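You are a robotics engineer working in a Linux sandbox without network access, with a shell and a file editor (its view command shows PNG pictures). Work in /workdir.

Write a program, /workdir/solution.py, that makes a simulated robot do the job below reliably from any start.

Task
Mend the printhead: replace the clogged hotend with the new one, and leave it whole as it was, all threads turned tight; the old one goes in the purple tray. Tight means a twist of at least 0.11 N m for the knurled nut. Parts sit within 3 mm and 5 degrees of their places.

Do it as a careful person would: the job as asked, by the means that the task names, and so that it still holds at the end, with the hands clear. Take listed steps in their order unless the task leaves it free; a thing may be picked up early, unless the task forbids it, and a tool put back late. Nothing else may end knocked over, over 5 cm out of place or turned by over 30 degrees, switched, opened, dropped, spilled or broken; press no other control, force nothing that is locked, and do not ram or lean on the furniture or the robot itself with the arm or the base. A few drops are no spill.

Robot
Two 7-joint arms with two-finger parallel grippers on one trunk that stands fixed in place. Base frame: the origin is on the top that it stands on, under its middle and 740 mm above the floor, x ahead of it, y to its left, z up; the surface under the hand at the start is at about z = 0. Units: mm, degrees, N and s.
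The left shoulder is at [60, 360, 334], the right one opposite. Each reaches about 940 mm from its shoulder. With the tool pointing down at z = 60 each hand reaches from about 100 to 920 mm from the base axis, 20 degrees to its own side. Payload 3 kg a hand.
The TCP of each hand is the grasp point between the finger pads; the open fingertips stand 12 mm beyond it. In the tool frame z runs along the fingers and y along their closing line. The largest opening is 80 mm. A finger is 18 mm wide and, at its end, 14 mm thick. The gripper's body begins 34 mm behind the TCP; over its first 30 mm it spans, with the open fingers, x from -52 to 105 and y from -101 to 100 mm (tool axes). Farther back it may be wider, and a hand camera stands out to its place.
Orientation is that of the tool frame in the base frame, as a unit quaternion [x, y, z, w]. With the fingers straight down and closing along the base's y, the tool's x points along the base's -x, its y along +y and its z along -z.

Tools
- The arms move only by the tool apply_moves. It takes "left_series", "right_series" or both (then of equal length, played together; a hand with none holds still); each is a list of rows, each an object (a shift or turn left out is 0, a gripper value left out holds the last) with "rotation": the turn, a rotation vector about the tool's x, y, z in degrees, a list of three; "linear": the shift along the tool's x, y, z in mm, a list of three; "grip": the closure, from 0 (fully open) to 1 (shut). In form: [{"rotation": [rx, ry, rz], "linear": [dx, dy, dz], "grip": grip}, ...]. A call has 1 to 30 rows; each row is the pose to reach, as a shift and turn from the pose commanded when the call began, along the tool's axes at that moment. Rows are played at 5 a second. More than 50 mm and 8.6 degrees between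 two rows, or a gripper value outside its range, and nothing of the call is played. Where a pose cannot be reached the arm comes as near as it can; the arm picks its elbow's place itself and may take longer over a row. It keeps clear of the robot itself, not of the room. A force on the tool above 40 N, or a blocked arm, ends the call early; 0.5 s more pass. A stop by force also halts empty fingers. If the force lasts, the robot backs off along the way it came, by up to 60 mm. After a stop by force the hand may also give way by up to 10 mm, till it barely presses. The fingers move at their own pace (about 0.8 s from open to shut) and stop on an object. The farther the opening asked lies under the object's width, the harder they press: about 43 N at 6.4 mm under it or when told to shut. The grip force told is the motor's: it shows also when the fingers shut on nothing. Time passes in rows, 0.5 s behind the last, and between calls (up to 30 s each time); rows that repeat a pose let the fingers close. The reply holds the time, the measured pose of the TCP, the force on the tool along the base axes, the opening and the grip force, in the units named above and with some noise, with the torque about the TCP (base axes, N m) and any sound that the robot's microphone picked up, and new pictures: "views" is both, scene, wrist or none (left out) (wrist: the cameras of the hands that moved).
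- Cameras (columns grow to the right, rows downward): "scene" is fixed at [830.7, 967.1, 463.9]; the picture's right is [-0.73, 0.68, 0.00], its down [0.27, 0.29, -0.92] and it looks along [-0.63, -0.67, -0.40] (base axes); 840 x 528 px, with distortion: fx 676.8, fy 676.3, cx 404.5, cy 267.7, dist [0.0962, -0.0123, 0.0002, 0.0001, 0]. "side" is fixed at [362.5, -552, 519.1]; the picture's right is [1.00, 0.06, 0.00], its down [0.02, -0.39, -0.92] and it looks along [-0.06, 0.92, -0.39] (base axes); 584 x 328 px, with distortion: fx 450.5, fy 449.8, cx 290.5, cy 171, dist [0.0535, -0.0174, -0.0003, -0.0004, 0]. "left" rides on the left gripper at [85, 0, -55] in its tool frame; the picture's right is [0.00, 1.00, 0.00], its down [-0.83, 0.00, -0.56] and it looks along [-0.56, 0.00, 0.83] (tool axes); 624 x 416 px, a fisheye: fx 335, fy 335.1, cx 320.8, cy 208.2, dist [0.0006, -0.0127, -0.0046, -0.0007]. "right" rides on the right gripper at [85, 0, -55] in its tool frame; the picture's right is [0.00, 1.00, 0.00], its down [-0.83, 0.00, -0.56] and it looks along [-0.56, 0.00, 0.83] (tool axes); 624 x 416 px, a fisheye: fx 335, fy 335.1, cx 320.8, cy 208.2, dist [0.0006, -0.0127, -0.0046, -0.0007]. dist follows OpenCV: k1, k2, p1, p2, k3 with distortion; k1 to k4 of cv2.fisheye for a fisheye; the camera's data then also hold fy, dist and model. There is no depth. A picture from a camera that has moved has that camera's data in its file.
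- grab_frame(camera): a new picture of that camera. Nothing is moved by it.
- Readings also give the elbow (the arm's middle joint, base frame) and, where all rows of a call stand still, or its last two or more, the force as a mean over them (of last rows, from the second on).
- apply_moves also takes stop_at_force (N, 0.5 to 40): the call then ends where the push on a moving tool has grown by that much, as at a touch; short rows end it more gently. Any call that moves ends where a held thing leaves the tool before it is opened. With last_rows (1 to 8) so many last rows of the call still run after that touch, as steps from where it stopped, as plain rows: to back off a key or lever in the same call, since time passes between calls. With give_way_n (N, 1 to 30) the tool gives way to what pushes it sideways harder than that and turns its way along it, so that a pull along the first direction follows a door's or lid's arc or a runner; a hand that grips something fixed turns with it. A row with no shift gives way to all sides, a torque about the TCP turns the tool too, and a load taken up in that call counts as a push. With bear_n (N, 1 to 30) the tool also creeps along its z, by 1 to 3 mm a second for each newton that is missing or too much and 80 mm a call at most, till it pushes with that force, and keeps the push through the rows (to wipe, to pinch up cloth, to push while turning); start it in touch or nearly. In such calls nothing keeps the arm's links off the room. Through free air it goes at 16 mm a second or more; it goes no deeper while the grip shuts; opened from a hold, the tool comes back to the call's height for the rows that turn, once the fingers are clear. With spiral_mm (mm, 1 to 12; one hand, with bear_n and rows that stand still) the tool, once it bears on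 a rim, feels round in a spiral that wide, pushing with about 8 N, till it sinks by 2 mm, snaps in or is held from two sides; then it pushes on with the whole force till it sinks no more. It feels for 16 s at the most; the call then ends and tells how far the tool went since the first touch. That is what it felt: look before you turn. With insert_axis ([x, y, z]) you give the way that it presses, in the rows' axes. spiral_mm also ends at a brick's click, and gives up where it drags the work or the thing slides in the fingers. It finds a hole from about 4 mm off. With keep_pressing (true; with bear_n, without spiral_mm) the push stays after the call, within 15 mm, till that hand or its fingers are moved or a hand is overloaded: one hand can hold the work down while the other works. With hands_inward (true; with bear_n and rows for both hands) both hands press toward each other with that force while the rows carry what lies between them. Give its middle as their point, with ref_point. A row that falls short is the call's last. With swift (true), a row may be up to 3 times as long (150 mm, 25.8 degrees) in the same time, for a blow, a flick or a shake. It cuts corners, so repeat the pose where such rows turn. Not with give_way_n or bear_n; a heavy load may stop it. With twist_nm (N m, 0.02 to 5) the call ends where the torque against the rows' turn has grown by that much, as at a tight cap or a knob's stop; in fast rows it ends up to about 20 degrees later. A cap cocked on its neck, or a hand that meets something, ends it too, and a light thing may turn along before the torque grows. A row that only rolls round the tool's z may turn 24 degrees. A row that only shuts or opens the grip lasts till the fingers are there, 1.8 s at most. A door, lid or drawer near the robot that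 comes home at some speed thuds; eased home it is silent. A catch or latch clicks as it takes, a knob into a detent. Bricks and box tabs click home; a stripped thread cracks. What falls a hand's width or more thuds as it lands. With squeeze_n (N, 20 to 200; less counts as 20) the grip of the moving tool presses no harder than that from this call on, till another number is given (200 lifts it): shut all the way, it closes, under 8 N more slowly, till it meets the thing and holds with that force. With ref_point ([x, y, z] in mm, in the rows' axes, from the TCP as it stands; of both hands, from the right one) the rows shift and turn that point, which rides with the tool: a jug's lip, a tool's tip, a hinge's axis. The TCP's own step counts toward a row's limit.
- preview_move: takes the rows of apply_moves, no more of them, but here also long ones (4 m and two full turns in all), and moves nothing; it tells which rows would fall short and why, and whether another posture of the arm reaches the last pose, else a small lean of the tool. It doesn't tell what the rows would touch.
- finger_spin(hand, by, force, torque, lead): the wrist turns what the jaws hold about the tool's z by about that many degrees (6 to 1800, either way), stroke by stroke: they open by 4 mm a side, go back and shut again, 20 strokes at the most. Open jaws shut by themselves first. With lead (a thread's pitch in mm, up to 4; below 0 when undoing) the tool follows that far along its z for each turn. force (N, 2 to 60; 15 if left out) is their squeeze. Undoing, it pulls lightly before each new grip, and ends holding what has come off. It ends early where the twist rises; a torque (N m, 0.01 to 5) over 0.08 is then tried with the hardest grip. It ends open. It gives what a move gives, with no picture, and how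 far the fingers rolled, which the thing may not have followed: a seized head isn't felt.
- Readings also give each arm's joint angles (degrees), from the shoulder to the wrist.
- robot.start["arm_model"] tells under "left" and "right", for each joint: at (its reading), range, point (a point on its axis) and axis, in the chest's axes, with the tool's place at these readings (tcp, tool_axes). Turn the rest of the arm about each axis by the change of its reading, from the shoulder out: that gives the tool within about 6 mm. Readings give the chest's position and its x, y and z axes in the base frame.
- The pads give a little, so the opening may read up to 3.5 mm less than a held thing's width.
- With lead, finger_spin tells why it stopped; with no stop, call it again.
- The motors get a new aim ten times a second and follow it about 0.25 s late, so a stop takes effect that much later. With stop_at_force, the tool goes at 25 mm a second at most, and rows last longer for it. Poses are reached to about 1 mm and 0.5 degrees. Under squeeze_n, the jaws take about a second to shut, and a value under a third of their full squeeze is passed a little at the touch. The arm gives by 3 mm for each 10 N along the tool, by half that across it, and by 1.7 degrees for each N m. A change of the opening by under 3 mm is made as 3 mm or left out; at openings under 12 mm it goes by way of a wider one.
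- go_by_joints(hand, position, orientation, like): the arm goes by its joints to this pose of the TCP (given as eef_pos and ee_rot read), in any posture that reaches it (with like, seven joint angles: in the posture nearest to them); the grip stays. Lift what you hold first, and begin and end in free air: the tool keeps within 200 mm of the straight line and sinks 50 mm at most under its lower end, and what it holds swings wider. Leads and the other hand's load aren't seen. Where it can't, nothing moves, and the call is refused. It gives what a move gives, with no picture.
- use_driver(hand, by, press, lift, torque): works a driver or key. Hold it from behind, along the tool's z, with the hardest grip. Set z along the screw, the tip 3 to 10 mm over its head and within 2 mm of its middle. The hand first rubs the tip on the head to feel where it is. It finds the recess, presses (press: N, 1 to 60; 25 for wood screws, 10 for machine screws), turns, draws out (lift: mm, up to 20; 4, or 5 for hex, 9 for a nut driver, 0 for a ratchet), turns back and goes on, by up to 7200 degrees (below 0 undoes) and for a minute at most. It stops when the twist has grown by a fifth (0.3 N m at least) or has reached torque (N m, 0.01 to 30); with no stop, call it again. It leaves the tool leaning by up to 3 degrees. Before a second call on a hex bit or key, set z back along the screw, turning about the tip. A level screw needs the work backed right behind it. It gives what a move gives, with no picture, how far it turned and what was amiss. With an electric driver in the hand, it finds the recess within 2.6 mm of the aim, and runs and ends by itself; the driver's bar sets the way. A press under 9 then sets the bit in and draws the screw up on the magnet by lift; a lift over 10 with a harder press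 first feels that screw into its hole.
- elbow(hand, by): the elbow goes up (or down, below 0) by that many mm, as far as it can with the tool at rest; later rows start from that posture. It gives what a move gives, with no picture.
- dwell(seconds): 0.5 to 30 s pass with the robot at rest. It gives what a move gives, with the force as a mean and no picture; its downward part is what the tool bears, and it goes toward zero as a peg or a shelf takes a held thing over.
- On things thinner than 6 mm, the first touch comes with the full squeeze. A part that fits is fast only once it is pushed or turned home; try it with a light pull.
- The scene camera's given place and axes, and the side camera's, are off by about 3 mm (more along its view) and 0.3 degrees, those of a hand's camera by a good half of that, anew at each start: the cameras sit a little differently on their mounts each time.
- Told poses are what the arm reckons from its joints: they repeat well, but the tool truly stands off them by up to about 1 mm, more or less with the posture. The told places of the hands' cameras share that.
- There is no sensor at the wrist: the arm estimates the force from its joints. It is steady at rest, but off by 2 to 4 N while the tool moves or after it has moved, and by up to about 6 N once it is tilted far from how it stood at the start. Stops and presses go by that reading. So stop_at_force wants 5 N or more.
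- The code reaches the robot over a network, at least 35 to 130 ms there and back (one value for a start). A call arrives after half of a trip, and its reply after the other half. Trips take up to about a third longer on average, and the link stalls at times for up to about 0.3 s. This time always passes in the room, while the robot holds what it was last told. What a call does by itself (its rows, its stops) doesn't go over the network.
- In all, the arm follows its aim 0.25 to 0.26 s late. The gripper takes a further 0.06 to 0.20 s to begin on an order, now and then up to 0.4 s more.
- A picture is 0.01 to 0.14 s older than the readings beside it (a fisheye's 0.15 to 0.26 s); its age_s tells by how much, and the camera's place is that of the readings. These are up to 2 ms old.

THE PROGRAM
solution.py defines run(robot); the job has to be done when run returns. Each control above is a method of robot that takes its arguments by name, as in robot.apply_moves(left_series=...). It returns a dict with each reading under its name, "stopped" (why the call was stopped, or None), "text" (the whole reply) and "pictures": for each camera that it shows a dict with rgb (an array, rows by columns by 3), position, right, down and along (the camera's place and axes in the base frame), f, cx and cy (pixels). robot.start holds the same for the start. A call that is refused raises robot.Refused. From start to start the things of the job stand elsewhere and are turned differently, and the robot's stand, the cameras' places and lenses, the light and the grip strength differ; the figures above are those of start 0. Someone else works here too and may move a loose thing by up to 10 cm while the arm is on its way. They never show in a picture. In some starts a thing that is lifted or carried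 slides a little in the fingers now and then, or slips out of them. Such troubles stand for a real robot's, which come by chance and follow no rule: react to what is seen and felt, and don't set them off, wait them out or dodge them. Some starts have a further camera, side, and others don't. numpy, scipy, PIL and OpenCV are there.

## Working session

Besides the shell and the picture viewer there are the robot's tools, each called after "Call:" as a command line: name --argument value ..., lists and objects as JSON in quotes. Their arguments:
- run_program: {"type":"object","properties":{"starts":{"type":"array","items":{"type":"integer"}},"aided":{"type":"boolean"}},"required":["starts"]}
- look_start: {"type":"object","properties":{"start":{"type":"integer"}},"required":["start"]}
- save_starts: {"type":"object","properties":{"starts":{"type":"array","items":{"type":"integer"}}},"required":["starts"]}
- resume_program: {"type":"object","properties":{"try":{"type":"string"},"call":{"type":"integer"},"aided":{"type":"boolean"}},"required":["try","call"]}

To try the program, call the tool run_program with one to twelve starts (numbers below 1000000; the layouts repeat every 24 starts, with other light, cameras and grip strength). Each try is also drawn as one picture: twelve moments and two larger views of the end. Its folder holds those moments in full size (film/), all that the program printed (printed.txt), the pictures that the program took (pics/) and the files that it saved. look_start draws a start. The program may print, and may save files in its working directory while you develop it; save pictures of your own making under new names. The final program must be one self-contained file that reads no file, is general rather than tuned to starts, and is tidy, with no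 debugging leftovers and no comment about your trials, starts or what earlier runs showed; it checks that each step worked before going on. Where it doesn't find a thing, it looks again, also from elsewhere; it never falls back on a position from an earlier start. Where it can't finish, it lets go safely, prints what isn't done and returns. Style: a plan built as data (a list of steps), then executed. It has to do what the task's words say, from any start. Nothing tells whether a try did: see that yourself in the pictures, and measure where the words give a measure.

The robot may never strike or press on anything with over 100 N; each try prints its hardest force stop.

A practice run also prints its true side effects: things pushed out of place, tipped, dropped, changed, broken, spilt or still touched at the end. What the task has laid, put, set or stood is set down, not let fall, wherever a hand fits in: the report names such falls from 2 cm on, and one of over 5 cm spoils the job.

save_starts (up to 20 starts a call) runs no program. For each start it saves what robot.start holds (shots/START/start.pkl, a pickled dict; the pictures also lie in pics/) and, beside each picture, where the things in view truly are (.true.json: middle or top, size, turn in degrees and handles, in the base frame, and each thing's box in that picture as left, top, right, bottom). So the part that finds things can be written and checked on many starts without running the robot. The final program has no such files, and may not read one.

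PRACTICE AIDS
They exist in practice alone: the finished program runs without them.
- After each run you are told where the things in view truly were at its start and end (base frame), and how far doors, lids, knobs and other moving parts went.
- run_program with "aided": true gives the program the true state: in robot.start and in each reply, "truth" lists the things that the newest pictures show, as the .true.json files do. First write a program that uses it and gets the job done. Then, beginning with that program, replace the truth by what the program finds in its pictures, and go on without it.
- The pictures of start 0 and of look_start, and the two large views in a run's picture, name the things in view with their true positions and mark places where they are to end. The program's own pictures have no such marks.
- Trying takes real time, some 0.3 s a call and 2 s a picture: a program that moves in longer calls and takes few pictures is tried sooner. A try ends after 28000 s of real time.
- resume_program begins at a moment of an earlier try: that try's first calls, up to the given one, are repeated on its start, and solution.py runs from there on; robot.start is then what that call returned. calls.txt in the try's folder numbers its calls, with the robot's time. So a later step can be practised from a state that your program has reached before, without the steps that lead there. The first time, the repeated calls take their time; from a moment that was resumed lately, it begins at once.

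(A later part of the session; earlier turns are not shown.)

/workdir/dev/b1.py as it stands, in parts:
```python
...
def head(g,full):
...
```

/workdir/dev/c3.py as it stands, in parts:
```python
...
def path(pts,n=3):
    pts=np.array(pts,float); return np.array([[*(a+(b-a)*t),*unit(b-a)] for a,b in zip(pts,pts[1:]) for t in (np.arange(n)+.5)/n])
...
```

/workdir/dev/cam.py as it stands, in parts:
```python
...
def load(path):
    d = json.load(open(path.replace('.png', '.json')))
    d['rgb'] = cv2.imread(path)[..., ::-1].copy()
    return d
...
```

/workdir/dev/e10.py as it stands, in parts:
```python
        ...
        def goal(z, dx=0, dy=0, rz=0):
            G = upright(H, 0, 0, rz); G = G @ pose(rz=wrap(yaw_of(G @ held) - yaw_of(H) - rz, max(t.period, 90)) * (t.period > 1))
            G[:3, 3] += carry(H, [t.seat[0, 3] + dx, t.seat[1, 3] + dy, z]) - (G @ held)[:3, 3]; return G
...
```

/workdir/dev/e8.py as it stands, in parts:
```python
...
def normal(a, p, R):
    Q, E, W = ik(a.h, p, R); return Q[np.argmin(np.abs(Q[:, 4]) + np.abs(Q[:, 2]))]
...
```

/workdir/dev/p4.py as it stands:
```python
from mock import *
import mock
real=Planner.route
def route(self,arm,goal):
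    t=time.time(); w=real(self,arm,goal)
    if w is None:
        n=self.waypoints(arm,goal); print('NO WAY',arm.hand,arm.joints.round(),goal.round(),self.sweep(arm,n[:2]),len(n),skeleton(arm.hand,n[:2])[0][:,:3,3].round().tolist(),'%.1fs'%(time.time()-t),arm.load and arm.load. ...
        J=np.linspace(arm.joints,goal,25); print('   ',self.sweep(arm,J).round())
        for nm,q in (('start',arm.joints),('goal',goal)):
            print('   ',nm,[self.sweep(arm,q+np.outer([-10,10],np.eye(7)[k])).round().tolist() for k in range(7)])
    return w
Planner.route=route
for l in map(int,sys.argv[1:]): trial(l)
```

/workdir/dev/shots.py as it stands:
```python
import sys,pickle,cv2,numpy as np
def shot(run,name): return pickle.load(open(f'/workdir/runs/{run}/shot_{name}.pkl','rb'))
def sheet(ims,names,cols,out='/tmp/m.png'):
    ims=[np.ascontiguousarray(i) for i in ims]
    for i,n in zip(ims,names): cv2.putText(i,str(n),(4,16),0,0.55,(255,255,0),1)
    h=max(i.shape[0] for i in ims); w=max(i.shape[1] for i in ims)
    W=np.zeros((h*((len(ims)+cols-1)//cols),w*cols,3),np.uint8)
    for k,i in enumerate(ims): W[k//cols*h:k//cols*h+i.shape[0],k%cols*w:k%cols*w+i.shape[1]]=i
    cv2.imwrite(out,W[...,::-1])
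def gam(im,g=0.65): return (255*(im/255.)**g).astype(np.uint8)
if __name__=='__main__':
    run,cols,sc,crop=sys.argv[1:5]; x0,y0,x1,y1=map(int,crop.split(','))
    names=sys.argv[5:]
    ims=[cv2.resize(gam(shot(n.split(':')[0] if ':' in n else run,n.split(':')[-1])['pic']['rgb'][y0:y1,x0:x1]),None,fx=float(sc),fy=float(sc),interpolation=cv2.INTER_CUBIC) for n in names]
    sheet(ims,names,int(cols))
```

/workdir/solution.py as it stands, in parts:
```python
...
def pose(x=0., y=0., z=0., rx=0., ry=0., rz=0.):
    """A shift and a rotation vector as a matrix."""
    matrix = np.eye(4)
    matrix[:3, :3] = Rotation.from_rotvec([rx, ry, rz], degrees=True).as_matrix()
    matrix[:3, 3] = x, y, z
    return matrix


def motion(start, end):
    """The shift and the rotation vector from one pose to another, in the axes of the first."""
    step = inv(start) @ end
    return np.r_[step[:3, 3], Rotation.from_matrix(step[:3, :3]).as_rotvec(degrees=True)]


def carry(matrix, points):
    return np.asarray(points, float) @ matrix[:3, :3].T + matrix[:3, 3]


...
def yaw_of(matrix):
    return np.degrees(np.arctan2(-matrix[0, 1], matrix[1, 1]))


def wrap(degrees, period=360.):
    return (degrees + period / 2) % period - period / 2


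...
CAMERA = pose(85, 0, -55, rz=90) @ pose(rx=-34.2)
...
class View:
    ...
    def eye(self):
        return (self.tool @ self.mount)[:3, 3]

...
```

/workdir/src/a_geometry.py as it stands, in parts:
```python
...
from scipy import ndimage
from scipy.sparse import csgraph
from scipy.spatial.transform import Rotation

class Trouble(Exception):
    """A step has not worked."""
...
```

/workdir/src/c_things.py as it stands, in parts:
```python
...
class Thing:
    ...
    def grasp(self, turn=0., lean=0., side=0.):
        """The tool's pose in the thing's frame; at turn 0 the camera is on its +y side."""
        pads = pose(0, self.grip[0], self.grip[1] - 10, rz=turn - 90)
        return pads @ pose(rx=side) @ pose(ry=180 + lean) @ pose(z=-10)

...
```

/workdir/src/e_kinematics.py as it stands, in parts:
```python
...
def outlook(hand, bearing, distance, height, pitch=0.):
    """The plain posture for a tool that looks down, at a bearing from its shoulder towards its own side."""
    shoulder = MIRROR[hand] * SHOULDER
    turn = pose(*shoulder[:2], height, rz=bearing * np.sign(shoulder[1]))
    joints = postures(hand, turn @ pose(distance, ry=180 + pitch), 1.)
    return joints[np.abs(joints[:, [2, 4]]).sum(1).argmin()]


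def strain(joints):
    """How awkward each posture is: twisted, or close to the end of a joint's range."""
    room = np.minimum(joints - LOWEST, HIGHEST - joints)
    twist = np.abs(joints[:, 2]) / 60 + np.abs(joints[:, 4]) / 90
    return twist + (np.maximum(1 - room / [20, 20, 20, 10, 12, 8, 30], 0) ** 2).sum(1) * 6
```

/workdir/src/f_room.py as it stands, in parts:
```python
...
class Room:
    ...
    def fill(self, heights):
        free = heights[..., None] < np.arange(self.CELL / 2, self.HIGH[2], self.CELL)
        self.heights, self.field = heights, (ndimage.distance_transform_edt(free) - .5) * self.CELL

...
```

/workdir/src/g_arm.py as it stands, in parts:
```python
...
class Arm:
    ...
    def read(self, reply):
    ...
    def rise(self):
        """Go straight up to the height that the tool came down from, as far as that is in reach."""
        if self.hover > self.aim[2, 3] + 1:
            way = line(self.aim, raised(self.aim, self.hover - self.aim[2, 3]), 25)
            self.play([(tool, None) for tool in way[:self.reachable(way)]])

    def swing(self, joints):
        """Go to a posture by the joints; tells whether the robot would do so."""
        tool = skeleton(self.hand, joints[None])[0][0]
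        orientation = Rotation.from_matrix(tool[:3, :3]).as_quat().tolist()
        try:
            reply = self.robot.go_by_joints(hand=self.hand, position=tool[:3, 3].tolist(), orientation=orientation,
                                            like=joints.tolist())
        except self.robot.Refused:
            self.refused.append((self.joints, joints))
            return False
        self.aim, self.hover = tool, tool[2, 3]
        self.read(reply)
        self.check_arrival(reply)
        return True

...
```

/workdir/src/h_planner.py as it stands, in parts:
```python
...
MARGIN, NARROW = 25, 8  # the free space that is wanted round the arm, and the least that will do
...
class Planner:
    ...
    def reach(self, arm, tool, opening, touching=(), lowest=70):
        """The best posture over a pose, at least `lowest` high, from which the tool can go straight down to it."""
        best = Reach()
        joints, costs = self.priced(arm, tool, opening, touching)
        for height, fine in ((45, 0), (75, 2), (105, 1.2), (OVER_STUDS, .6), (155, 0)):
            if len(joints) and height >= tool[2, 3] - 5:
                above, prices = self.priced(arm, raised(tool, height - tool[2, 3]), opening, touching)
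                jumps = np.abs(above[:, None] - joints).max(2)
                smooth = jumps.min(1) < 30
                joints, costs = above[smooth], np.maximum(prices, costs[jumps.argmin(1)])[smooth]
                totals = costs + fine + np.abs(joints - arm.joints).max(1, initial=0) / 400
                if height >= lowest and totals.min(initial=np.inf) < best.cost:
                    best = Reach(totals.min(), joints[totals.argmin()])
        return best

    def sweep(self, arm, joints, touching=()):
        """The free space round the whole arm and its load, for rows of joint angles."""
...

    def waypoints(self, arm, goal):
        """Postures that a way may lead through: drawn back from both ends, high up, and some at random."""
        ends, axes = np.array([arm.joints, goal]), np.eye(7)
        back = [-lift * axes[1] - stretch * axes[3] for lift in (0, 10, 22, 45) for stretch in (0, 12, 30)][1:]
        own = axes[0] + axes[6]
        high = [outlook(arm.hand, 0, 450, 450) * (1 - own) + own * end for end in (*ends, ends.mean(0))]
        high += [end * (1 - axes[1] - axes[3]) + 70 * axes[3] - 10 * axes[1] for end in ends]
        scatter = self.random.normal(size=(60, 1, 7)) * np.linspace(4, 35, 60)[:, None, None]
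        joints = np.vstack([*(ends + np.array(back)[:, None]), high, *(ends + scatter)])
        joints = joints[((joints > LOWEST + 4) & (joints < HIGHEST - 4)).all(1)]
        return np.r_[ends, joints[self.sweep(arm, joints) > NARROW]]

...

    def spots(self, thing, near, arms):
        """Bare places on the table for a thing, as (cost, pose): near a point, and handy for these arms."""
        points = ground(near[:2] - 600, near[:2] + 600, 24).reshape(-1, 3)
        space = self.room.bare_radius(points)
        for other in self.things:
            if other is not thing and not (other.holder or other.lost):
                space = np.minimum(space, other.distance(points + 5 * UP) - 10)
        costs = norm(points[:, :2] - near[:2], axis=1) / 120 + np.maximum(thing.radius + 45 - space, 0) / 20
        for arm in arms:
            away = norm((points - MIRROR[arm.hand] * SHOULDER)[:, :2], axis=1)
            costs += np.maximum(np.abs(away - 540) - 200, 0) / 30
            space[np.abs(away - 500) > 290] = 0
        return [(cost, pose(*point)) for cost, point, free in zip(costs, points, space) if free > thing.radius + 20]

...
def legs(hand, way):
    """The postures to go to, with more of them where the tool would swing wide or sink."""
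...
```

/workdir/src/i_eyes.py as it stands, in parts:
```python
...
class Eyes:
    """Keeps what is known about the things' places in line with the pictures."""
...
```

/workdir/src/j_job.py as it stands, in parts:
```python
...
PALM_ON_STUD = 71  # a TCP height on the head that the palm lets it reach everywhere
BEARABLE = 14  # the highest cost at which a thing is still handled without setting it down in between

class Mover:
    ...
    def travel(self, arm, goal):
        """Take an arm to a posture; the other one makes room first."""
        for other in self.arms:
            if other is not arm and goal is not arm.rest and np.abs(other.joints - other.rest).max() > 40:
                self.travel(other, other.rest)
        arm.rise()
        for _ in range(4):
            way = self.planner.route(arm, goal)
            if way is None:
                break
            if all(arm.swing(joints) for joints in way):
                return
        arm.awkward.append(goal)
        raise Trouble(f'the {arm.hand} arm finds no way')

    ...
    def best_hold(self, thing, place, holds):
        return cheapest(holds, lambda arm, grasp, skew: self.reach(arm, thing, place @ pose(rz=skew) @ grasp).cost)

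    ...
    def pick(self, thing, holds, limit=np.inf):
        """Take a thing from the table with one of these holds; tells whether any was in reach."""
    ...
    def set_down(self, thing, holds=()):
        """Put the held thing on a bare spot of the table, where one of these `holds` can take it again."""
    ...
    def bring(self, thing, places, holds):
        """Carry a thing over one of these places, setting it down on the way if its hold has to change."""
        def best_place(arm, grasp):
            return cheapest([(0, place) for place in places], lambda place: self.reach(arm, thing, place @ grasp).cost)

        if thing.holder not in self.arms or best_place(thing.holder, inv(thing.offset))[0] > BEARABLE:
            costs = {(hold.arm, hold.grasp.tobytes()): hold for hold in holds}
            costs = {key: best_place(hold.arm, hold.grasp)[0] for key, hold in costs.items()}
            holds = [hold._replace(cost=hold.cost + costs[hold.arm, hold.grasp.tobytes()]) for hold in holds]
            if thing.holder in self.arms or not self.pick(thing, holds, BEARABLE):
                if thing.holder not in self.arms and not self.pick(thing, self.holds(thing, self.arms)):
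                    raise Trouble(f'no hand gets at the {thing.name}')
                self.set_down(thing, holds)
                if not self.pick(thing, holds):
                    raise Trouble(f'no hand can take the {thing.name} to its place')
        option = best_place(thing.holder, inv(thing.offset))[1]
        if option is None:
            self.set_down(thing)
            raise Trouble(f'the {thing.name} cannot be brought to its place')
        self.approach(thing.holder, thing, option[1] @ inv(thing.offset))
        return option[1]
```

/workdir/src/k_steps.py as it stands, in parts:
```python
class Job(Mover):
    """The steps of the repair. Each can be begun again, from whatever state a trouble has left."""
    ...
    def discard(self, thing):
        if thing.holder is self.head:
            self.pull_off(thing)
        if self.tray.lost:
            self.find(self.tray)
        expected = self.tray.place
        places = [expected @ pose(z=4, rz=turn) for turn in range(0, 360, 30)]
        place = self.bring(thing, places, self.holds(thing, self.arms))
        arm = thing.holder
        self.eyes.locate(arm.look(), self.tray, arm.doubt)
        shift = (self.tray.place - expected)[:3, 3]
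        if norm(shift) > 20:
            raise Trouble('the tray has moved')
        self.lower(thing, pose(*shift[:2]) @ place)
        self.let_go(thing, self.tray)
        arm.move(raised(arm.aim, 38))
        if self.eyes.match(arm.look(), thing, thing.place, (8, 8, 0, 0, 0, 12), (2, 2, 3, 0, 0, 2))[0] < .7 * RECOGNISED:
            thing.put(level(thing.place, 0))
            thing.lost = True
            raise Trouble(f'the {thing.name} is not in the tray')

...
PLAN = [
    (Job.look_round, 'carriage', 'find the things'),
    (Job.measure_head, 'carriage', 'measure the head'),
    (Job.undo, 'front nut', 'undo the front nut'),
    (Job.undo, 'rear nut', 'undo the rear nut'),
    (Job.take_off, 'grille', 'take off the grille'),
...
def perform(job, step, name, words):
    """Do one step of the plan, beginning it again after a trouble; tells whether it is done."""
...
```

```bash
cd /workdir; python3 - <<'E'
p='src/h_planner.py'; s=open(p).read()
a=s.index("    def waypoints(self, arm, goal):"); b=s.index("    def spots(self")
s=s[:a]+'''    def targets(self, arm, ends, trees):
        """Postures to grow the trees towards: first the plain ways round, then ever more at random."""
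        axes = np.eye(7)
        own = axes[0] + axes[6]
        high = outlook(arm.hand, 0, 450, 450) * (1 - own)
        yield ends[1]
        for lift in (10, 22, 45):
            yield from (joints - lift * axes[1] for joints in (*ends, ends.mean(0)))
        for count in range(500):
            tree = trees[count % 2]
            joints = tree[self.random.integers(len(tree))][-1]
            yield joints * own + high if count % 5 == 0 else joints + self.random.normal(0, 14, 7)

    def route(self, arm, goal):
        """A roomy way to a posture, found by growing a tree of ways from each end; None if there is none."""
        def advance(start, end):
            joints = np.linspace(start, end, int(np.abs(end - start).max() / 2) + 2)
            wanted = np.minimum((end_gaps + np.abs(joints[:, None] - ends).max(2) / 2).min(1), margin) - 3
            free = self.sweep(arm, joints) > wanted
            for refused in arm.refused:
                free &= np.abs(joints - refused).max(1) > 3
            return end if free.all() else joints[int(.7 * free.argmin())]

        ends, trees = np.array([arm.joints, goal]), ([[arm.joints]], [[goal]])
        end_gaps = self.sweep(arm, ends)
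        for count, target in enumerate(self.targets(arm, ends, trees)):
            margin, target = np.interp(count, (100, 400), (MARGIN, NARROW)), np.clip(target, LOWEST + 4, HIGHEST - 4)
            for tree in trees[::(-1) ** count]:
                branch = min(tree, key=lambda way: norm(way[-1] - target))
                target = advance(branch[-1], target)
                tree.append(branch + [target])
            if trees[0][-1][-1] is target:
                break
        else:
            return None
        rest, way = trees[0][-1][1:] + trees[1][-1][-2::-1], [arm.joints]
        while rest:
            skip = next((k for k in range(len(rest) - 1, 0, -1) if advance(way[-1], rest[k]) is rest[k]), 0)
            way, rest = way + [rest[skip]], rest[skip + 1:]
        return legs(arm.hand, way)

'''+s[b:]
s=s.replace("            if trees[0][-1][-1] is target:","            if trees[0][-1][-1] is trees[1][-1][-1]:")
open(p,'w').write(s)
p='src/a_geometry.py'; s=open(p).read()
s=s.replace("from scipy.sparse import csgraph\n","")
open(p,'w').write(s)
p='src/g_arm.py'; s=open(p).read()
s=s.replace("self.refused.append((self.joints, joints))","self.refused.append((self.joints + joints) / 2)")
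open(p,'w').write(s)
p='src/j_job.py'; s=open(p).read()
a=s.index("        if thing.holder not in self.arms or best_place("); b=s.index("        option = best_place(thing.holder")
s=s[:a]+'''        grasps = {(hold.arm, hold.grasp.tobytes()): hold.grasp for hold in holds}
        costs = {key: best_place(key[0], grasp)[0] for key, grasp in grasps.items()}
        holds = [hold._replace(cost=hold.cost + costs[hold.arm, hold.grasp.tobytes()]) for hold in holds]
        relayed = RELAY + min(hold.cost for hold in holds)
        if thing.holder in self.arms:
            direct = best_place(thing.holder, inv(thing.offset))[0] < relayed
        else:
            others = self.holds(thing, self.arms)
            direct = self.pick(thing, holds, relayed + self.best_hold(thing, thing.place, others)[0])
            if not direct and not self.pick(thing, others):
                raise Trouble(f'no hand gets at the {thing.name}')
        if not direct:
            self.set_down(thing, holds)
            if not self.pick(thing, holds):
                raise Trouble(f'no hand can take the {thing.name} to its place')
'''+s[b:]
s=s.replace("BEARABLE = 14  # the highest cost at which a thing is still handled without setting it down in between","RELAY = 3.5  # what it costs to set a thing down on the way and take it anew")
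s=s.replace("        arm.rise()\n        for _ in range(4):","        arm.rise()\n        arm.refused.clear()\n        for _ in range(4):")
open(p,'w').write(s)
p='src/k_steps.py'; s=open(p).read()
s=s.replace("place = self.bring(thing, places, self.holds(thing, self.arms))","place = self.bring(thing, places, self.holds(thing, self.arms, True))")
open(p,'w').write(s)
p='dev/p4.py'; s=open(p).read()
s=s.replace("n=self.waypoints(arm,goal);","n=np.array([arm.joints,goal]);").replace("    return w\n","    elif time.time()-t>1 or len(w)>4: print('way',len(w),'%.1fs'%(time.time()-t),'len %.0f direct %.0f'%(np.abs(np.diff([arm.joints]+w,axis=0)).max(1).sum(),np.abs(goal-arm.joints).max()),arm.joints.round(),goal.round())\n    return w\n")
open(p,'w').write(s)
E
cd dev; export OMP_NUM_THREADS=1; python3 p4.py 11 12 3 & python3 p4.py 0 7 19 > /tmp/a.txt; wait; cat /tmp/a.txt
```

```text
way 5 1.5s len 130 direct 105 [-25.  16.  -3. 126.   1.  38.  56.] [ 80.  75. -98. 164.  78.  78.  46.]
way 6 2.8s len 248 direct 144 [ 77.  69. -99. 164.  76.  72.  47.] [ 46.   9.  44. 161. 154. -14. -14.]
way 8 1.0s len 336 direct 181 [ 41.   9.  55. 164. 148. -13.  -3.] [-140.  -13.   -0.  109.   -0.   83.    0.]
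way 6 0.6s len 189 direct 167 [-140.  -13.   -0.  109.   -0.   83.    0.] [ 27.  25.  60. 130. -34.  42.  61.]
way 5 0.1s len 224 direct 202 [ 62.  -1.   7. 150.   0.  31. -99.] [-140.  -13.   -0.  109.   -0.   83.    0.]
way 5 0.2s len 237 direct 202 [-140.  -13.   -0.  109.   -0.   83.    0.] [  62.  -13.    3.  165.    1.   28. -129.]
way 6 1.7s len 224 direct 175 [  61.  -13.    4.  165.    2.   28. -129.] [  80.   60. -102.  165.   71.   64.   46.]
way 3 1.1s len 132 direct 89 [  0.   1.  -9. 147.   0.  31.  76.] [ 80.  75. -98. 164.  78.  78.  46.]
11 OK  ['left'] sim 792 calls 442 swings 119 pics 55 strokes 42 cpu 74 max 12 leaflet 21 (put the clogged hotend in the purple tray)
      Trying to put the clogged hotend in the purple tray: the left arm fell short x1
way 6 0.2s len 240 direct 216 [-140.  -13.   -0.  109.   -0.   83.    0.] [ 76.  63.  -8.  45.   7.  72. -94.]
way 5 0.2s len 263 direct 218 [  78.   28.   -4.  107.    3.   45. -124.] [-140.  -13.   -0.  109.   -0.   83.    0.]
way 5 0.1s len 204 direct 194 [-140.  -13.   -0.  109.   -0.   83.    0.] [  54.   14.  -74.  149. -153.  -30.   61.]
way 6 0.1s len 240 direct 216 [-140.  -13.   -0.  109.   -0.   83.    0.] [ 76.  63.  -8.  45.   7.  72. -94.]
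way 5 0.9s len 275 direct 130 [ -41.    6.  -17.  164. -158.  -27.  -47.] [ 61.  26.   2. 112. -28.  36.  26.]
way 6 0.1s len 241 direct 216 [ 76.  63.  -8.  45.   7.  72. -94.] [-140.  -13.   -0.  109.   -0.   83.    0.]
way 5 0.1s len 195 direct 185 [  45.   10.  -62.  148. -162.  -29. -145.] [-140.  -13.   -0.  109.   -0.   83.    0.]
way 5 0.2s len 239 direct 217 [-140.  -13.   -0.  109.   -0.   83.    0.] [ 77.  28.  -3. 107.   2.  45. -34.]
way 6 0.2s len 242 direct 215 [75. 55. -2. 60.  2. 65. 83.] [-140.  -13.   -0.  109.   -0.   83.    0.]
12 OK  ['left', 'right'] sim 881 calls 471 swings 155 pics 58 strokes 42 cpu 76 max 20 leaflet 26 (take off the fan)
way 5 0.3s len 330 direct 308 [ -96.   12.   68.  148.  156.  -30. -144.] [  29.   14.  -72.  148. -152.  -30.   36.]
way 6 0.7s len 287 direct 165 [-105.   20.   81.  150.  142.  -33.   -5.] [  61.  -14.   -2.  166.   -1.   28. -134.]
way 6 0.2s len 268 direct 201 [  61.  -14.   -3.  166.   -1.   28. -134.] [-140.  -13.   -0.  109.   -0.   83.    0.]
way 5 0.1s len 221 direct 199 [-140.  -13.   -0.  109.   -0.   83.    0.] [ 59.   3.   8. 145.  -1.  32. -99.]
way 5 0.2s len 238 direct 216 [ 76.   9.  -7. 136. -24.  42.  66.] [-140.  -13.   -0.  109.   -0.   83.    0.]
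way 5 0.8s len 223 direct 161 [ 59. -15.  -7. 167.  -4.  28.  77.] [  29.   14.  -72.  148. -152.  -30.  -84.]
3 OK  ['left'] sim 847 calls 457 swings 134 pics 55 strokes 42 cpu 88 max 23 leaflet 18 (put in the new hotend)
way 7 0.9s len 250 direct 87 [  34.  -66.  -79.  166.  -74.   69. -136.] [ 121.    9.  -47.  161. -151.  -14.  -94.]
way 7 2.4s len 290 direct 268 [ 128.    9.  -56.  164. -147.  -13. -101.] [-140.  -13.   -0.  109.   -0.   83.    0.]
way 4 1.6s len 205 direct 184 [-140.  -13.   -0.  109.   -0.   83.    0.] [ 44.  17.  43. 132. -19.  37.  61.]
way 5 0.2s len 249 direct 204 [ 64.  -1.   9. 151.   0.  30. -89.] [-140.  -13.   -0.  109.   -0.   83.    0.]
way 5 0.2s len 251 direct 210 [-140.  -13.   -0.  109.   -0.   83.    0.] [ 70. -16.  -2. 168.  -1.  28.  51.]
way 8 1.5s len 397 direct 216 [ 71. -16.  -3. 168.  -2.  28.  51.] [-146.   66.  101.  166.  -74.   69. -139.]
0 OK  ['left'] sim 837 calls 463 swings 138 pics 56 strokes 42 cpu 77 max 13 leaflet -17 (put the clogged hotend in the purple tray)
      Trying to put the clogged hotend in the purple tray: the left arm fell short x1
way 3 1.2s len 144 direct 108 [-14.  19.  -5. 122.   2.  39.  56.] [ 94.  70. -99. 165.  76.  73.  51.]
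way 4 2.2s len 198 direct 148 [  95.   64. -100.  165.   73.   68.   52.] [-53. -14.   5. 166.   2.  28.  71.]
way 3 1.0s len 205 direct 159 [-58. -27.  55. 167.  40.  36.  81.] [ 102.   59. -101.  163.   70.   63.   61.]
way 4 1.2s len 165 direct 137 [ 103.   55. -102.  164.   68.   60.   62.] [-34.  19.  -1. 122.   0.  39.  -4.]
way 3 1.3s len 178 direct 133 [-34.  19.  -1. 122.   0.  39.  -4.] [  99.   60. -101.  164.   71.   64.   61.]
NO WAY left [ 101.   56. -102.  165.   69.   60.   62.] [  66.  -14.    1.  165.    0.   28. -169.] [23.5  71.21] 2 [[365.0, 448.0, 155.0], [197.0, 41.0, 155.0]] 11.0s old hotend
    [ 24.  -0.  -5. -10.  -3.  -2.  -6.   2.  -2.  -8. -12. -15. -15. -13.  -7.   2.  12.   6.  19.  18.   2.   2.  30.  69.  71.]
    start [[24.0, 24.0], [-4.0, 36.0], [41.0, -3.0], [34.0, -14.0], [21.0, 20.0], [36.0, 7.0], [24.0, 24.0]]
    goal [[34.0, 34.0], [91.0, 25.0], [41.0, 40.0], [68.0, 25.0], [63.0, 77.0], [68.0, 54.0], [64.0, 79.0]]
way 5 4.2s len 203 direct 186 [ 101.   56. -102.  165.   69.   60.   62.] [  66.  -14.    1.  165.    0.   28. -124.]
way 5 0.3s len 255 direct 206 [  66.  -14.    1.  165.    1.   28. -124.] [-140.  -13.   -0.  109.   -0.   83.    0.]
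way 5 0.1s len 221 direct 199 [-140.  -13.   -0.  109.   -0.   83.    0.] [ 59.  -2.  12. 152.   1.  30. -99.]
way 5 0.2s len 279 direct 234 [  94.    7.  -24.  137.    5.   57. -179.] [-140.  -13.   -0.  109.   -0.   83.    0.]
way 5 0.2s len 224 direct 202 [-140.  -13.   -0.  109.   -0.   83.    0.] [ 62. -14.   5. 165.   3.  28. -49.]
way 6 5.7s len 193 direct 107 [ 60. -14.   8. 165.   4.  28. -50.] [  98.   66. -100.  164.   74.   69. -124.]
way 4 1.1s len 159 direct 136 [-34.  19.  -1. 122.   0.  39.  -4.] [ 102.   59. -101.  163.   70.   63.   61.]
way 4 3.4s len 167 direct 149 [-55. -14.   7. 166.   4.  28.  70.] [ 94.  70. -99. 165.  76.  73.  51.]
way 3 1.3s len 138 direct 112 [-14.  19.  -5. 122.   2.  39.  56.] [  98.   65. -100.  164.   74.   69.   56.]
way 4 2.4s len 167 direct 126 [  99.   60. -101.  164.   71.   64.   58.] [-27.   5.   9. 143.  -1.  32.  81.]
7 OK  ['left'] sim 828 calls 461 swings 138 pics 55 strokes 42 cpu 129 max 40 leaflet 38 (put in the new hotend)
      Trying to take off the neck clamp: the left hand does not get down to the clamp x2
      Trying to put the clogged hotend in the purple tray: the left arm finds no way x1
way 6 0.4s len 349 direct 305 [ -96.   13.   77.  150.  153.  -29. -124.] [  42.   14.  -78.  150. -152.  -30.   51.]
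way 4 1.6s len 211 direct 140 [  47.   20.  -86.  152. -140.  -33.  -79.] [ 57. -15.  -0. 166.  -0.  28. -84.]
way 5 0.8s len 210 direct 197 [ 57. -15.  -0. 166.  -0.  28. -84.] [-140.  -13.   -0.  109.   -0.   83.    0.]
way 5 0.3s len 236 direct 214 [-140.  -13.   -0.  109.   -0.   83.    0.] [  74.    5.   -8.  142.    1.   33. -154.]
way 5 0.2s len 215 direct 204 [  64.    2.    9.  144.   12.   53. -159.] [-140.  -13.   -0.  109.   -0.   83.    0.]
way 5 0.5s len 219 direct 211 [-140.  -13.   -0.  109.   -0.   83.    0.] [ 71. -14.   4. 166.   2.  28. -64.]
19 OK  ['left'] sim 858 calls 467 swings 142 pics 56 strokes 42 cpu 92 max 16 leaflet 33 (put on the neck clamp)
```

```bash
cd /workdir; head -12 runs/013_start4/calls.txt; tail -3 runs/013_start4/calls.txt; ls runs/013_start4; cat dev/mk.sh; python3 - <<'E'
import sys; sys.path.insert(0,'/workdir/dev')
from shots import shot
s=shot('013_start4','clamp_in'); print(s['truth']); print({k:v for k,v in s['pic'].items() if k!='rgb'})
E
tail -30 runs/013_start4/log.txt; df -h /workdir | tail -1
```

```text
1 3.4 s apply_moves
2 3.5 s grab_frame
3 6.3 s apply_moves
4 6.4 s grab_frame
5 8.9 s apply_moves
6 9.0 s grab_frame
7 10.5 s apply_moves
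8 13.5 s apply_moves
9 14.5 s apply_moves
10 14.6 s grab_frame
11 21.0 s apply_moves
12 27.2 s apply_moves
249 394.9 s apply_moves
250 395.8 s apply_moves
251 399.0 s apply_moves
calls.txt
film
film.png
log.txt
pics
printed.txt
shot_cla0.pkl
shot_cla_held0.pkl
shot_cla_held1.pkl
shot_cla_held2.pkl
shot_cla_held3.pkl
shot_cla_held4.pkl
shot_cla_held5.pkl
shot_cla_held6.pkl
shot_clamp_in.pkl
shot_clamp_low.pkl
shot_fro0.pkl
shot_fro_held0.pkl
shot_fro_held1.pkl
shot_fro_held2.pkl
shot_gri0.pkl
shot_gri_held0.pkl
shot_gri_held1.pkl
shot_gri_held2.pkl
shot_gri_held3.pkl
shot_gri_held4.pkl
shot_grille_in.pkl
solution.py
#!/bin/bash
cd /workdir; (cat src/[a-d]_*.py; sed -e 's/^def unit.*//' -e 's/^def dot.*//' dev/kin.py; cat dev/xb.py dev/$1.py) > solution.py; python3 -c "import ast;ast.parse(open('/workdir/solution.py').read())" && echo built
[{'name': 'head carriage', 'centre': [552.0, -373.0, 51.0], 'size': [116.0, 156.0, 101.0], 'yaw': 117.0, 'tilt': 0, 'foot_top_z': [0.0, 101.0]}, {'name': 'new hotend', 'centre': [669.0, -227.0, 11.0], 'size': [22.0, 63.0, 22.0], 'yaw': -63.0, 'tilt': 0, 'foot_top_z': [0.0, 22.0]}, {'name': 'neck clamp', 'centre': [556.0, -371.0, 52.0], 'size': [52.0, 12.0, 14.0], 'yaw': 117.0, 'tilt': 0, 'foot_top_z': [45.0, 59.0]}, {'name': 'cooling duct', 'centre': [747.0, -332.0, 7.0], 'size': [52.0, 30.0, 14.0], 'yaw': 112.0, 'tilt': 0, 'foot_top_z': [0.0, 14.0]}, {'name': 'fan shroud', 'centre': [544.0, -143.0, 12.0], 'size': [53.0, 53.0, 10.0], 'yaw': 126.0, 'tilt': 16, 'foot_top_z': [0.0, 24.0]}, {'name': 'head fan', 'centre': [601.0, -130.0, 8.0], 'size': [50.0, 50.0, 15.0], 'yaw': 117.0, 'tilt': 0, 'foot_top_z': [0.0, 15.0]}, {'name': 'fan grille', 'centre': [480.0, -279.0, 4.0], 'size': [50.0, 50.0, 8.0], 'yaw': 119.0, 'tilt': 0, 'foot_top_z':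 [0.0, 8.0]}, {'name': 'knurled nut', 'centre': [546.0, -175.0, 6.0], 'size': [18.0, 18.0, 12.0], 'yaw': -16.0, 'tilt': 0, 'foot_top_z': [0.0, 12.0]}, {'name': 'knurled nut', 'centre': [499.0, -200.0, 6.0], 'size': [18.0, 18.0, 12.0], 'yaw': -21.0, 'tilt': 0, 'foot_top_z': [0.0, 12.0]}, {'name': 'clogged hotend', 'centre': [576.0, -361.0, 45.0], 'size': [22.0, 63.0, 22.0], 'yaw': 117.0, 'tilt': 0, 'foot_top_z': [34.0, 56.0]}, {'name': 'purple tray', 'top': [378.0, -81.0, 4.0], 'size': [134.0, 104.0], 'yaw': 132.0}, {'name': 'leaflet', 'centre': [359.0, -526.0, 133.0], 'size': [420.0, 193.0, 265.0], 'yaw': 142.0, 'tilt': 0, 'foot_top_z': [0.0, 265.0]}, {'name': 'purple tray', 'centre': [378.0, -81.0, 14.0], 'size': [140.0, 110.0, 28.0], 'yaw': 132.0, 'tilt': 0, 'foot_top_z': [0.0, 28.0]}, {'name': 'sun gear', 'centre': [195.0, -293.0, 19.0], 'size': [35.0, 34.0, 38.0], 'yaw': 131.0, 'tilt': 0, 'foot_top_z': [0.0, 38.0]}]
{'position': array([ 488. , -405.4,  174.1]), 'right': array([-0.4521,  0.892 , -0.0034]), 'down': array([0.735 , 0.3746, 0.5652]), 'along': array([ 0.5054,  0.253 , -0.825 ]), 'f': 335.0, 'cx': 320.8, 'cy': 208.2, 'fy': 335.1, 'dist': array([ 0.0006, -0.0127, -0.0046, -0.0007]), 'model': 'fisheye', 'age_s': 0.213}
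  TRY (0, -1.6, 0) at [-0.22 -1.61 12.1  -0.11  0.03  0.05]
 369.4   7s go       [ 583.5 -332.9  113.6] err [-0.76  0.23 -8.1   0.25 -0.06  0.02] F [-0.3 -1.1 -1.3] Mz 0.14 w 17.1 20.2 j7 -24 stopped in row 6 (right hand): the force on the tool changed by as muc
     STOP [  0.17  -2.38 101.1   -0.11   0.03   0.05] F [-0.3 -1.1 -1.3] [('head c', [551.0, -373.0, 51.0], 118.0, 0), ('knurle', [546.0, -175.0, 6.0], -16.0, 0), ('knurle', [584.0, -333.0, 107.0], -19.0, 15)]
 371.0   5s go       [ 581.1 -333.8  123.4] err [ 0.18  0.54  0.1   0.25 -0.06  0.02] F [-0.34 -0.46 -1.84] Mz -0.07 w 17.1 19.2 j7 -24
        look fro_held2 [('head c', [551.0, -373.0, 51.0], 118.0, 0), ('knurle', [546.0, -175.0, 6.0], -16.0, 0), ('knurle', [581.0, -334.0, 116.0], -19.0, 15)]
        fit in hand [-0.03  1.6   0.01  0.    0.    0.  ] score 0.37 share 0.32
        fit head [-0.13 -0.13 -0.    0.    0.   -0.04] score 1.47 share 0.92
 372.2   5s go       [ 583.  -333.5  116.7] err [ 0.1   0.04 -0.21  0.25 -0.06 -0.02] F [-1.5 -0.9 -0.6] Mz 0.09 w 17.1 19.5 j7 -24
  TRY (0, 0, 0) at [-0.02  0.09 12.21 -0.11  0.03  0.08]
 374.2   9s go       [ 581.8 -333.9  108.5] err [ 1.35  0.23 -3.01  0.17  0.28 -0.02] F [-3.3 -2.5 -4.5] Mz 0.0 w 17.1 19.6 j7 -24 stopped in row 6 (right hand): the force on the tool changed by as muc
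     STOP [ 0.19  1.42 96.02  0.22 -0.05  0.08] F [-3.3 -2.5 -4.5] [('head c', [551.0, -372.0, 51.0], 118.0, 0), ('knurle', [546.0, -175.0, 6.0], -16.0, 0), ('knurle', [581.0, -334.0, 102.0], -18.0, 0)]
 375.1   4s go       [ 582.4 -333.7  110.5] err [ 0.73  0.13 -2.26  0.22  0.05 -0.02] F [-4.4 -2.4 -1.6] Mz -0.08 w 17.1 19.8 j7 -24
 377.0   9s turn     [ 582.  -334.6  110.8] err [-1.16 -1.06 -2.8  -0.16  0.    0.3 ] F [-4.3 -4.6 -1.6] Mz 0.08 w 17.1 19.3 j7 87
    [('head c', [551.0, -372.0, 51.0], 117.0, 0), ('knurle', [546.0, -175.0, 6.0], -16.0, 0), ('knurle', [582.0, -334.0, 104.0], -138.0, 0)]
 378.4   5s go       [ 583.  -333.3  113.5] err [ 1.35  0.93  0.3   0.    0.   -0.49] F [-0.7 -1.8 -1. ] Mz -0.02 w 17.1 19.1 j7 87
   pull [('head c', [551.0, -372.0, 51.0], 117.0, 0), ('knurle', [546.0, -175.0, 6.0], -16.0, 0), ('knurle', [583.0, -333.0, 107.0], -138.0, 0)]
 379.4   3s go       [ 582.8 -333.7  113.1] err [ 0.94  0.76 -2.3   0.16 -0.   -0.49] F [-2.2 -2.4  3.4] Mz -0.03 w 17.1 20.2 j7 87
 382.1   6s back     [ 582.3 -334.   108.4] err [-0.34 -0.57  2.4   0.12 -0.1  -0.3 ] F [-0.3 -1.  -0.7] Mz -0.03 w 25.0 0.0 j7 -113
 384.9  14s turn     [ 581.7 -333.8  107.6] err [ 0.78 -0.35  2.78  0.08 -0.08  0.49] F [-2.1 -1.2 -0.9] Mz -0.02 w 17.1 18.7 j7 88
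    [('head c', [551.0, -372.0, 51.0], 117.0, 0), ('knurle', [546.0, -175.0, 6.0], -16.0, 0), ('knurle', [581.0, -334.0, 102.0], 11.0, 0)]
 386.6   6s go       [ 581.7 -333.8  107.7] err [ 0.   -0.    2.9  -0.    0.   -0.16] F [-1.2 -2.5 -1. ] Mz -0.04 w 17.1 19.1 j7 88 stopped in row 4 (right hand): the force on the tool changed by as muc
   pull [('head c', [551.0, -372.0, 51.0], 117.0, 0), ('knurle', [546.0, -175.0, 6.0], -16.0, 0), ('knurle', [581.0, -334.0, 102.0], 11.0, 0)]
 387.5   3s go       [ 581.7 -333.8  107.7] err [-0.    0.   -0.1  -0.08  0.08 -0.32] F [-1.7 -0.1 -0.9] Mz -0.03 w 17.1 19.2 j7 88
 390.4   5s back     [ 582.3 -334.8  108. ] err [ 1.17  0.03 -0.4   0.39 -0.08 -0.17] F [-1.1 -1.2 -1. ] Mz 0.0 w 25.1 0.1 j7 -112
 393.4  12s turn     [ 581.9 -334.2  107.6] err [-0.39  0.22 -0.42  0.09  0.24  0.25] F [-1.7  1.2 -1.9] Mz -0.13 w 17.1 18.2 j7 89
    [('head c', [551.0, -372.0, 51.0], 117.0, 0), ('knurle', [546.0, -175.0, 6.0], -16.0, 0), ('knurle', [581.0, -334.0, 101.0], 159.0, 0)]
 394.9   7s go       [ 581.9 -334.2  107.6] err [-0.38  0.22  2.58  0.25  0.07  0.25] F [-0.9 -0.5 -1.8] Mz -0.05 w 17.1 18.4 j7 89 stopped in row 4 (right hand): the force on the tool changed by as muc
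   pull [('head c', [551.0, -372.0, 51.0], 117.0, 0), ('knurle', [546.0, -175.0, 6.0], -16.0, 0), ('knurle', [581.0, -334.0, 101.0], 159.0, 0)]
 395.8   4s go       [ 581.9 -334.2  107.6] err [-0.39  0.22 -0.42  0.    0.16 -0.32] F [-4.4  0.7 -1.3] Mz 0.03 w 17.1 18.6 j7 88
 399.0   6s back     [ 582.6 -334.   107.8] err [ 0.65 -0.65 -0.62 -0.01  0.14 -0.53] F [-0.1 -1.6  0. ] Mz -0.01 w 25.0 0.0 j7 -111
/dev/vda        252G  2.4G   79G   3% /
```

```bash
cd /workdir; cat > dev/harness.py <<'E'


# ======== development harness
import os, pickle, time, traceback, builtins
np.set_printoptions(precision=2, suppress=True, linewidth=220)
LOG = open('log.txt', 'a')
def log(*a): builtins.print(*a, file=LOG, flush=True)
def print(*a): log('!!!', *a); builtins.print(*a)
TRUE = {'carriage': ('head carriage', 24), 'new hotend': ('new hotend', -3.5), 'old hotend': ('clogged hotend', -3.5), 'clamp': ('neck clamp', 0), 'duct': ('cooling duct', -9),
        'shroud': ('fan shroud', 0), 'fan': ('head fan', 0), 'grille': ('fan grille', 0), 'rear nut': ('knurled nut', 0), 'front nut': ('knurled nut', 0), 'tray': ('purple tray', 0)}
class Spy:
    def __init__(s, robot):
        s.r, s.Refused, s.start, s.n, s.t, s.truth, s.job, s.pic, s.last = robot, robot.Refused, robot.start, 0, time.time(), [], None, 0, robot.start
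    def __getattr__(s, name):
        def call(**k):
            t0 = time.time(); cpu = t0 - s.t
            hand = k.get('hand') or k.get('camera') or [a for a in k if a.endswith('series')][0][:-7]
            who = '<'.join([f.name for f in traceback.extract_stack()[:-1] if f.name not in ('play', '<genexpr>', 'run', 'perform', '<module>')][:-4:-1])
            try: rep = getattr(s.r, name)(**k)
            except s.Refused as e:
                log('   REFUSED', who, np.round(k.get('like', [])), str(e)[:300]); s.t = time.time(); raise
            s.n += 1; s.t = time.time()
            if name == 'preview_move':
                if 'fall short' in rep['text']: log('   PREVIEW', who, len(k[hand + '_series']), rep['text'][:400].replace('\n', ' '))
                return rep
            arm = s.job.arms[hand == 'right']
            if name == 'grab_frame':
                s.pic += 1; s.truth = rep.get('truth') or []
                pickle.dump(dict(pic=rep['pictures'][hand], p=arm.place[:3, 3], R=arm.place[:3, :3], w=arm.opening, q=arm.joints, truth=rep.get('truth'), mount=arm.mount, state=state(s.job)), open('shot_%d.pkl' % s.pic, 'wb'))
                log('      pic', s.pic, who); return rep
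            s.last = rep
            extra = [l[:200] for l in rep['text'].split('\n') if not l.startswith(('left_', 'right_', 'chest', 'clock', 'hardest', 'stops so', 'right joints', 'left joints'))]
            q = np.array(rep[hand + '_joint angles']); T = pose(*rep[hand + '_eef_pos']); T[:3, :3] = Rotation.from_quat(rep[hand + '_ee_rot']).as_matrix()
            if name == 'apply_moves': r = k[hand + '_series']; m = motion(arm.aim @ pose(*r[-1]['linear'], *r[-1]['rotation']), T); more = 'n%d e%s' % (len(r), m[:3].round(1)) + (' rot%s' % m[3:].round(1) if norm(m[3:]) > 1 else '')
            elif name == 'go_by_joints': d = q - k['like']; more = 'e%s' % (T[:3, 3] - k['position']).round(1) + (' dq%s' % d.round() if np.abs(d).max() > 3 else '')
            else: more = ''
            log('%3d %5.1f %2.0f+%2.0fs %s %s' % (s.n, rep['clock'], cpu, s.t - t0, hand[0], who), T[:3, 3].round(1), more, 'F', np.round(rep[hand + '_contact_force']).astype(int), 'w', rep[hand + '_grip_width'], rep[hand + '_grip_force'], q.round().astype(int), *extra)
            return rep
        return call
def state(job):
    name = lambda h: None if h is None else getattr(h, 'name', None) or h.hand
    return dict(things={n: (name(t.holder), t.offset, t.lost) for n, t in job.things.items()}, table=job.eyes.table, team=[a.hand for a in job.team], worker=name(job.worker),
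                arms={a.hand: (a.mount, a.doubt, a.aim, a.hover, name(a.load), a.awkward) for a in job.arms})
def restore(job, st, room=None):
    by = {**job.things, **{a.hand: a for a in job.arms}, None: None}
    for n, (h, o, l) in st['things'].items(): t = job.things[n]; t.holder, t.offset, t.lost = by[h], o, l
    job.eyes.table, job.team, job.worker = st['table'], [by[h] for h in st['team']], by[st['worker']]
    for h, v in st['arms'].items(): a = by[h]; a.mount, a.doubt, a.aim, a.hover, load, a.awkward = v; a.load = by[load]
    if room: job.planner.room.bare = room[0]; job.planner.room.fill(room[1])
def vs_truth(thing, place):
    name, off = TRUE[thing.name]; c = carry(place, [0, off, 0])
    ts = [t for t in SPY.truth if t['name'] == name and 'centre' in t]
    if not ts: return ''
    t = min(ts, key=lambda t: norm(c[:2] - t['centre'][:2]))
    return 'true d%s dz %.1f dyaw %.1f tilt %s' % ((c[:2] - t['centre'][:2]).round(1), place[2, 3] - t['foot_top_z'][0], wrap(yaw_of(place) - t['yaw'], thing.period or 1e-9), t['tilt'])
_match, _sightings, _calibrate = Eyes.match, Eyes.sightings, Eyes.calibrate
def match(self, view, thing, guess, spans, slack, shape=None):
    q, place = _match(self, view, thing, guess, spans, slack, shape)
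    log('        match', traceback.extract_stack()[-2].name, thing.name, 'q %.2f' % q, motion(guess, place), vs_truth(thing, place)); return q, place
def sightings(self, views, thing, middle, span):
    out = _sightings(self, views, thing, middle, span); log('        sightings', thing.name, [(p[:2, 3].round().tolist(), round(yaw_of(p))) for p in out]); return out
def calibrate(self, arm, views, places):
    _calibrate(self, arm, views, places); log('        calibrated', arm.hand, motion(CAMERA, arm.mount), 'table %.2f' % self.table, vs_truth(self.head, self.head.place))
Eyes.match, Eyes.sightings, Eyes.calibrate = match, sightings, calibrate
def run(robot):
    global SPY
    SPY = Spy(robot); job = SPY.job = Job(SPY); first = 0; t0 = time.time()
    if RESUME:
        first = RESUME[1]; restore(job, pickle.load(open('../%s/state_%d.pkl' % RESUME[:2], 'rb')), pickle.load(open('../%s/room.pkl' % RESUME[0], 'rb')))
    plan = PLAN[:STOP]
    for number, step in list(enumerate(plan))[first:]:
        pickle.dump(state(job), open('state_%d.pkl' % number, 'wb')); pickle.dump((job.planner.room.bare, job.planner.room.heights), open('room.pkl', 'wb'))
        log('==== step', number, step[2], 'after call', SPY.n, 'clock', SPY.last['clock'], 'real %.0f' % (time.time() - t0))
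        try: ok = perform(job, *step)
        except Exception: log(traceback.format_exc()); builtins.print(traceback.format_exc()[-600:]); return
        if not ok: print('FAILED at', number, step[2]); return
    pickle.dump(state(job), open('state_%d.pkl' % len(plan), 'wb'))
    if EXTRA: EXTRA(job)
    print('finished, real %.0f s, clock %.0f' % (time.time() - t0, SPY.last['clock']))
RESUME, STOP, EXTRA = None, 99, None
E
cat > dev/build.sh <<'E'
#!/bin/bash
# build.sh            -> final program;  build.sh 'python settings' -> with harness
cd /workdir; cat src/[a-z]_*.py > solution.py
if [ -n "$1" ]; then cat dev/harness.py >> solution.py; printf '%s\n' "$1" >> solution.py; fi
python3 -c "import ast;ast.parse(open('/workdir/solution.py').read())" && wc -l solution.py
E
chmod +x dev/build.sh
python3 - <<'E'
p='/workdir/src/e_kinematics.py'; s=open(p).read()
s=s.replace("np.abs(joints[:, 4]) / 90","np.abs(joints[:, 4]) / 60")
open(p,'w').write(s)
p='/workdir/src/h_planner.py'; s=open(p).read()
s=s.replace("((45, 0), (75, 2),","((45, 0), (75, 3),")
open(p,'w').write(s)
E
dev/build.sh '
STOP = 2
def EXTRA(job):
    nut = job.things["front nut"]; tool = job.over(nut); job.straddle(job.worker, nut, tool); log("range", job.roll_range())
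    job.worker.look(); job.back_off()
    for name in ("new hotend",):
        t = job.things[name]
        for k in range(3):
            try: log("visit", job.visit(t, job.holds(t, job.arms))); break
            except Trouble as e: print(e); job.back_off()
    job.withdraw(None)
    for arm in job.arms: arm.look()
'; tail -5 src/k_steps.py
```

```text
1709 solution.py
        if not perform(job, *step):
            job.give_up()
            print('Not done:', '; '.join(words for _, _, words in PLAN[number:]))
            return
    print('The printhead is mended.')
```

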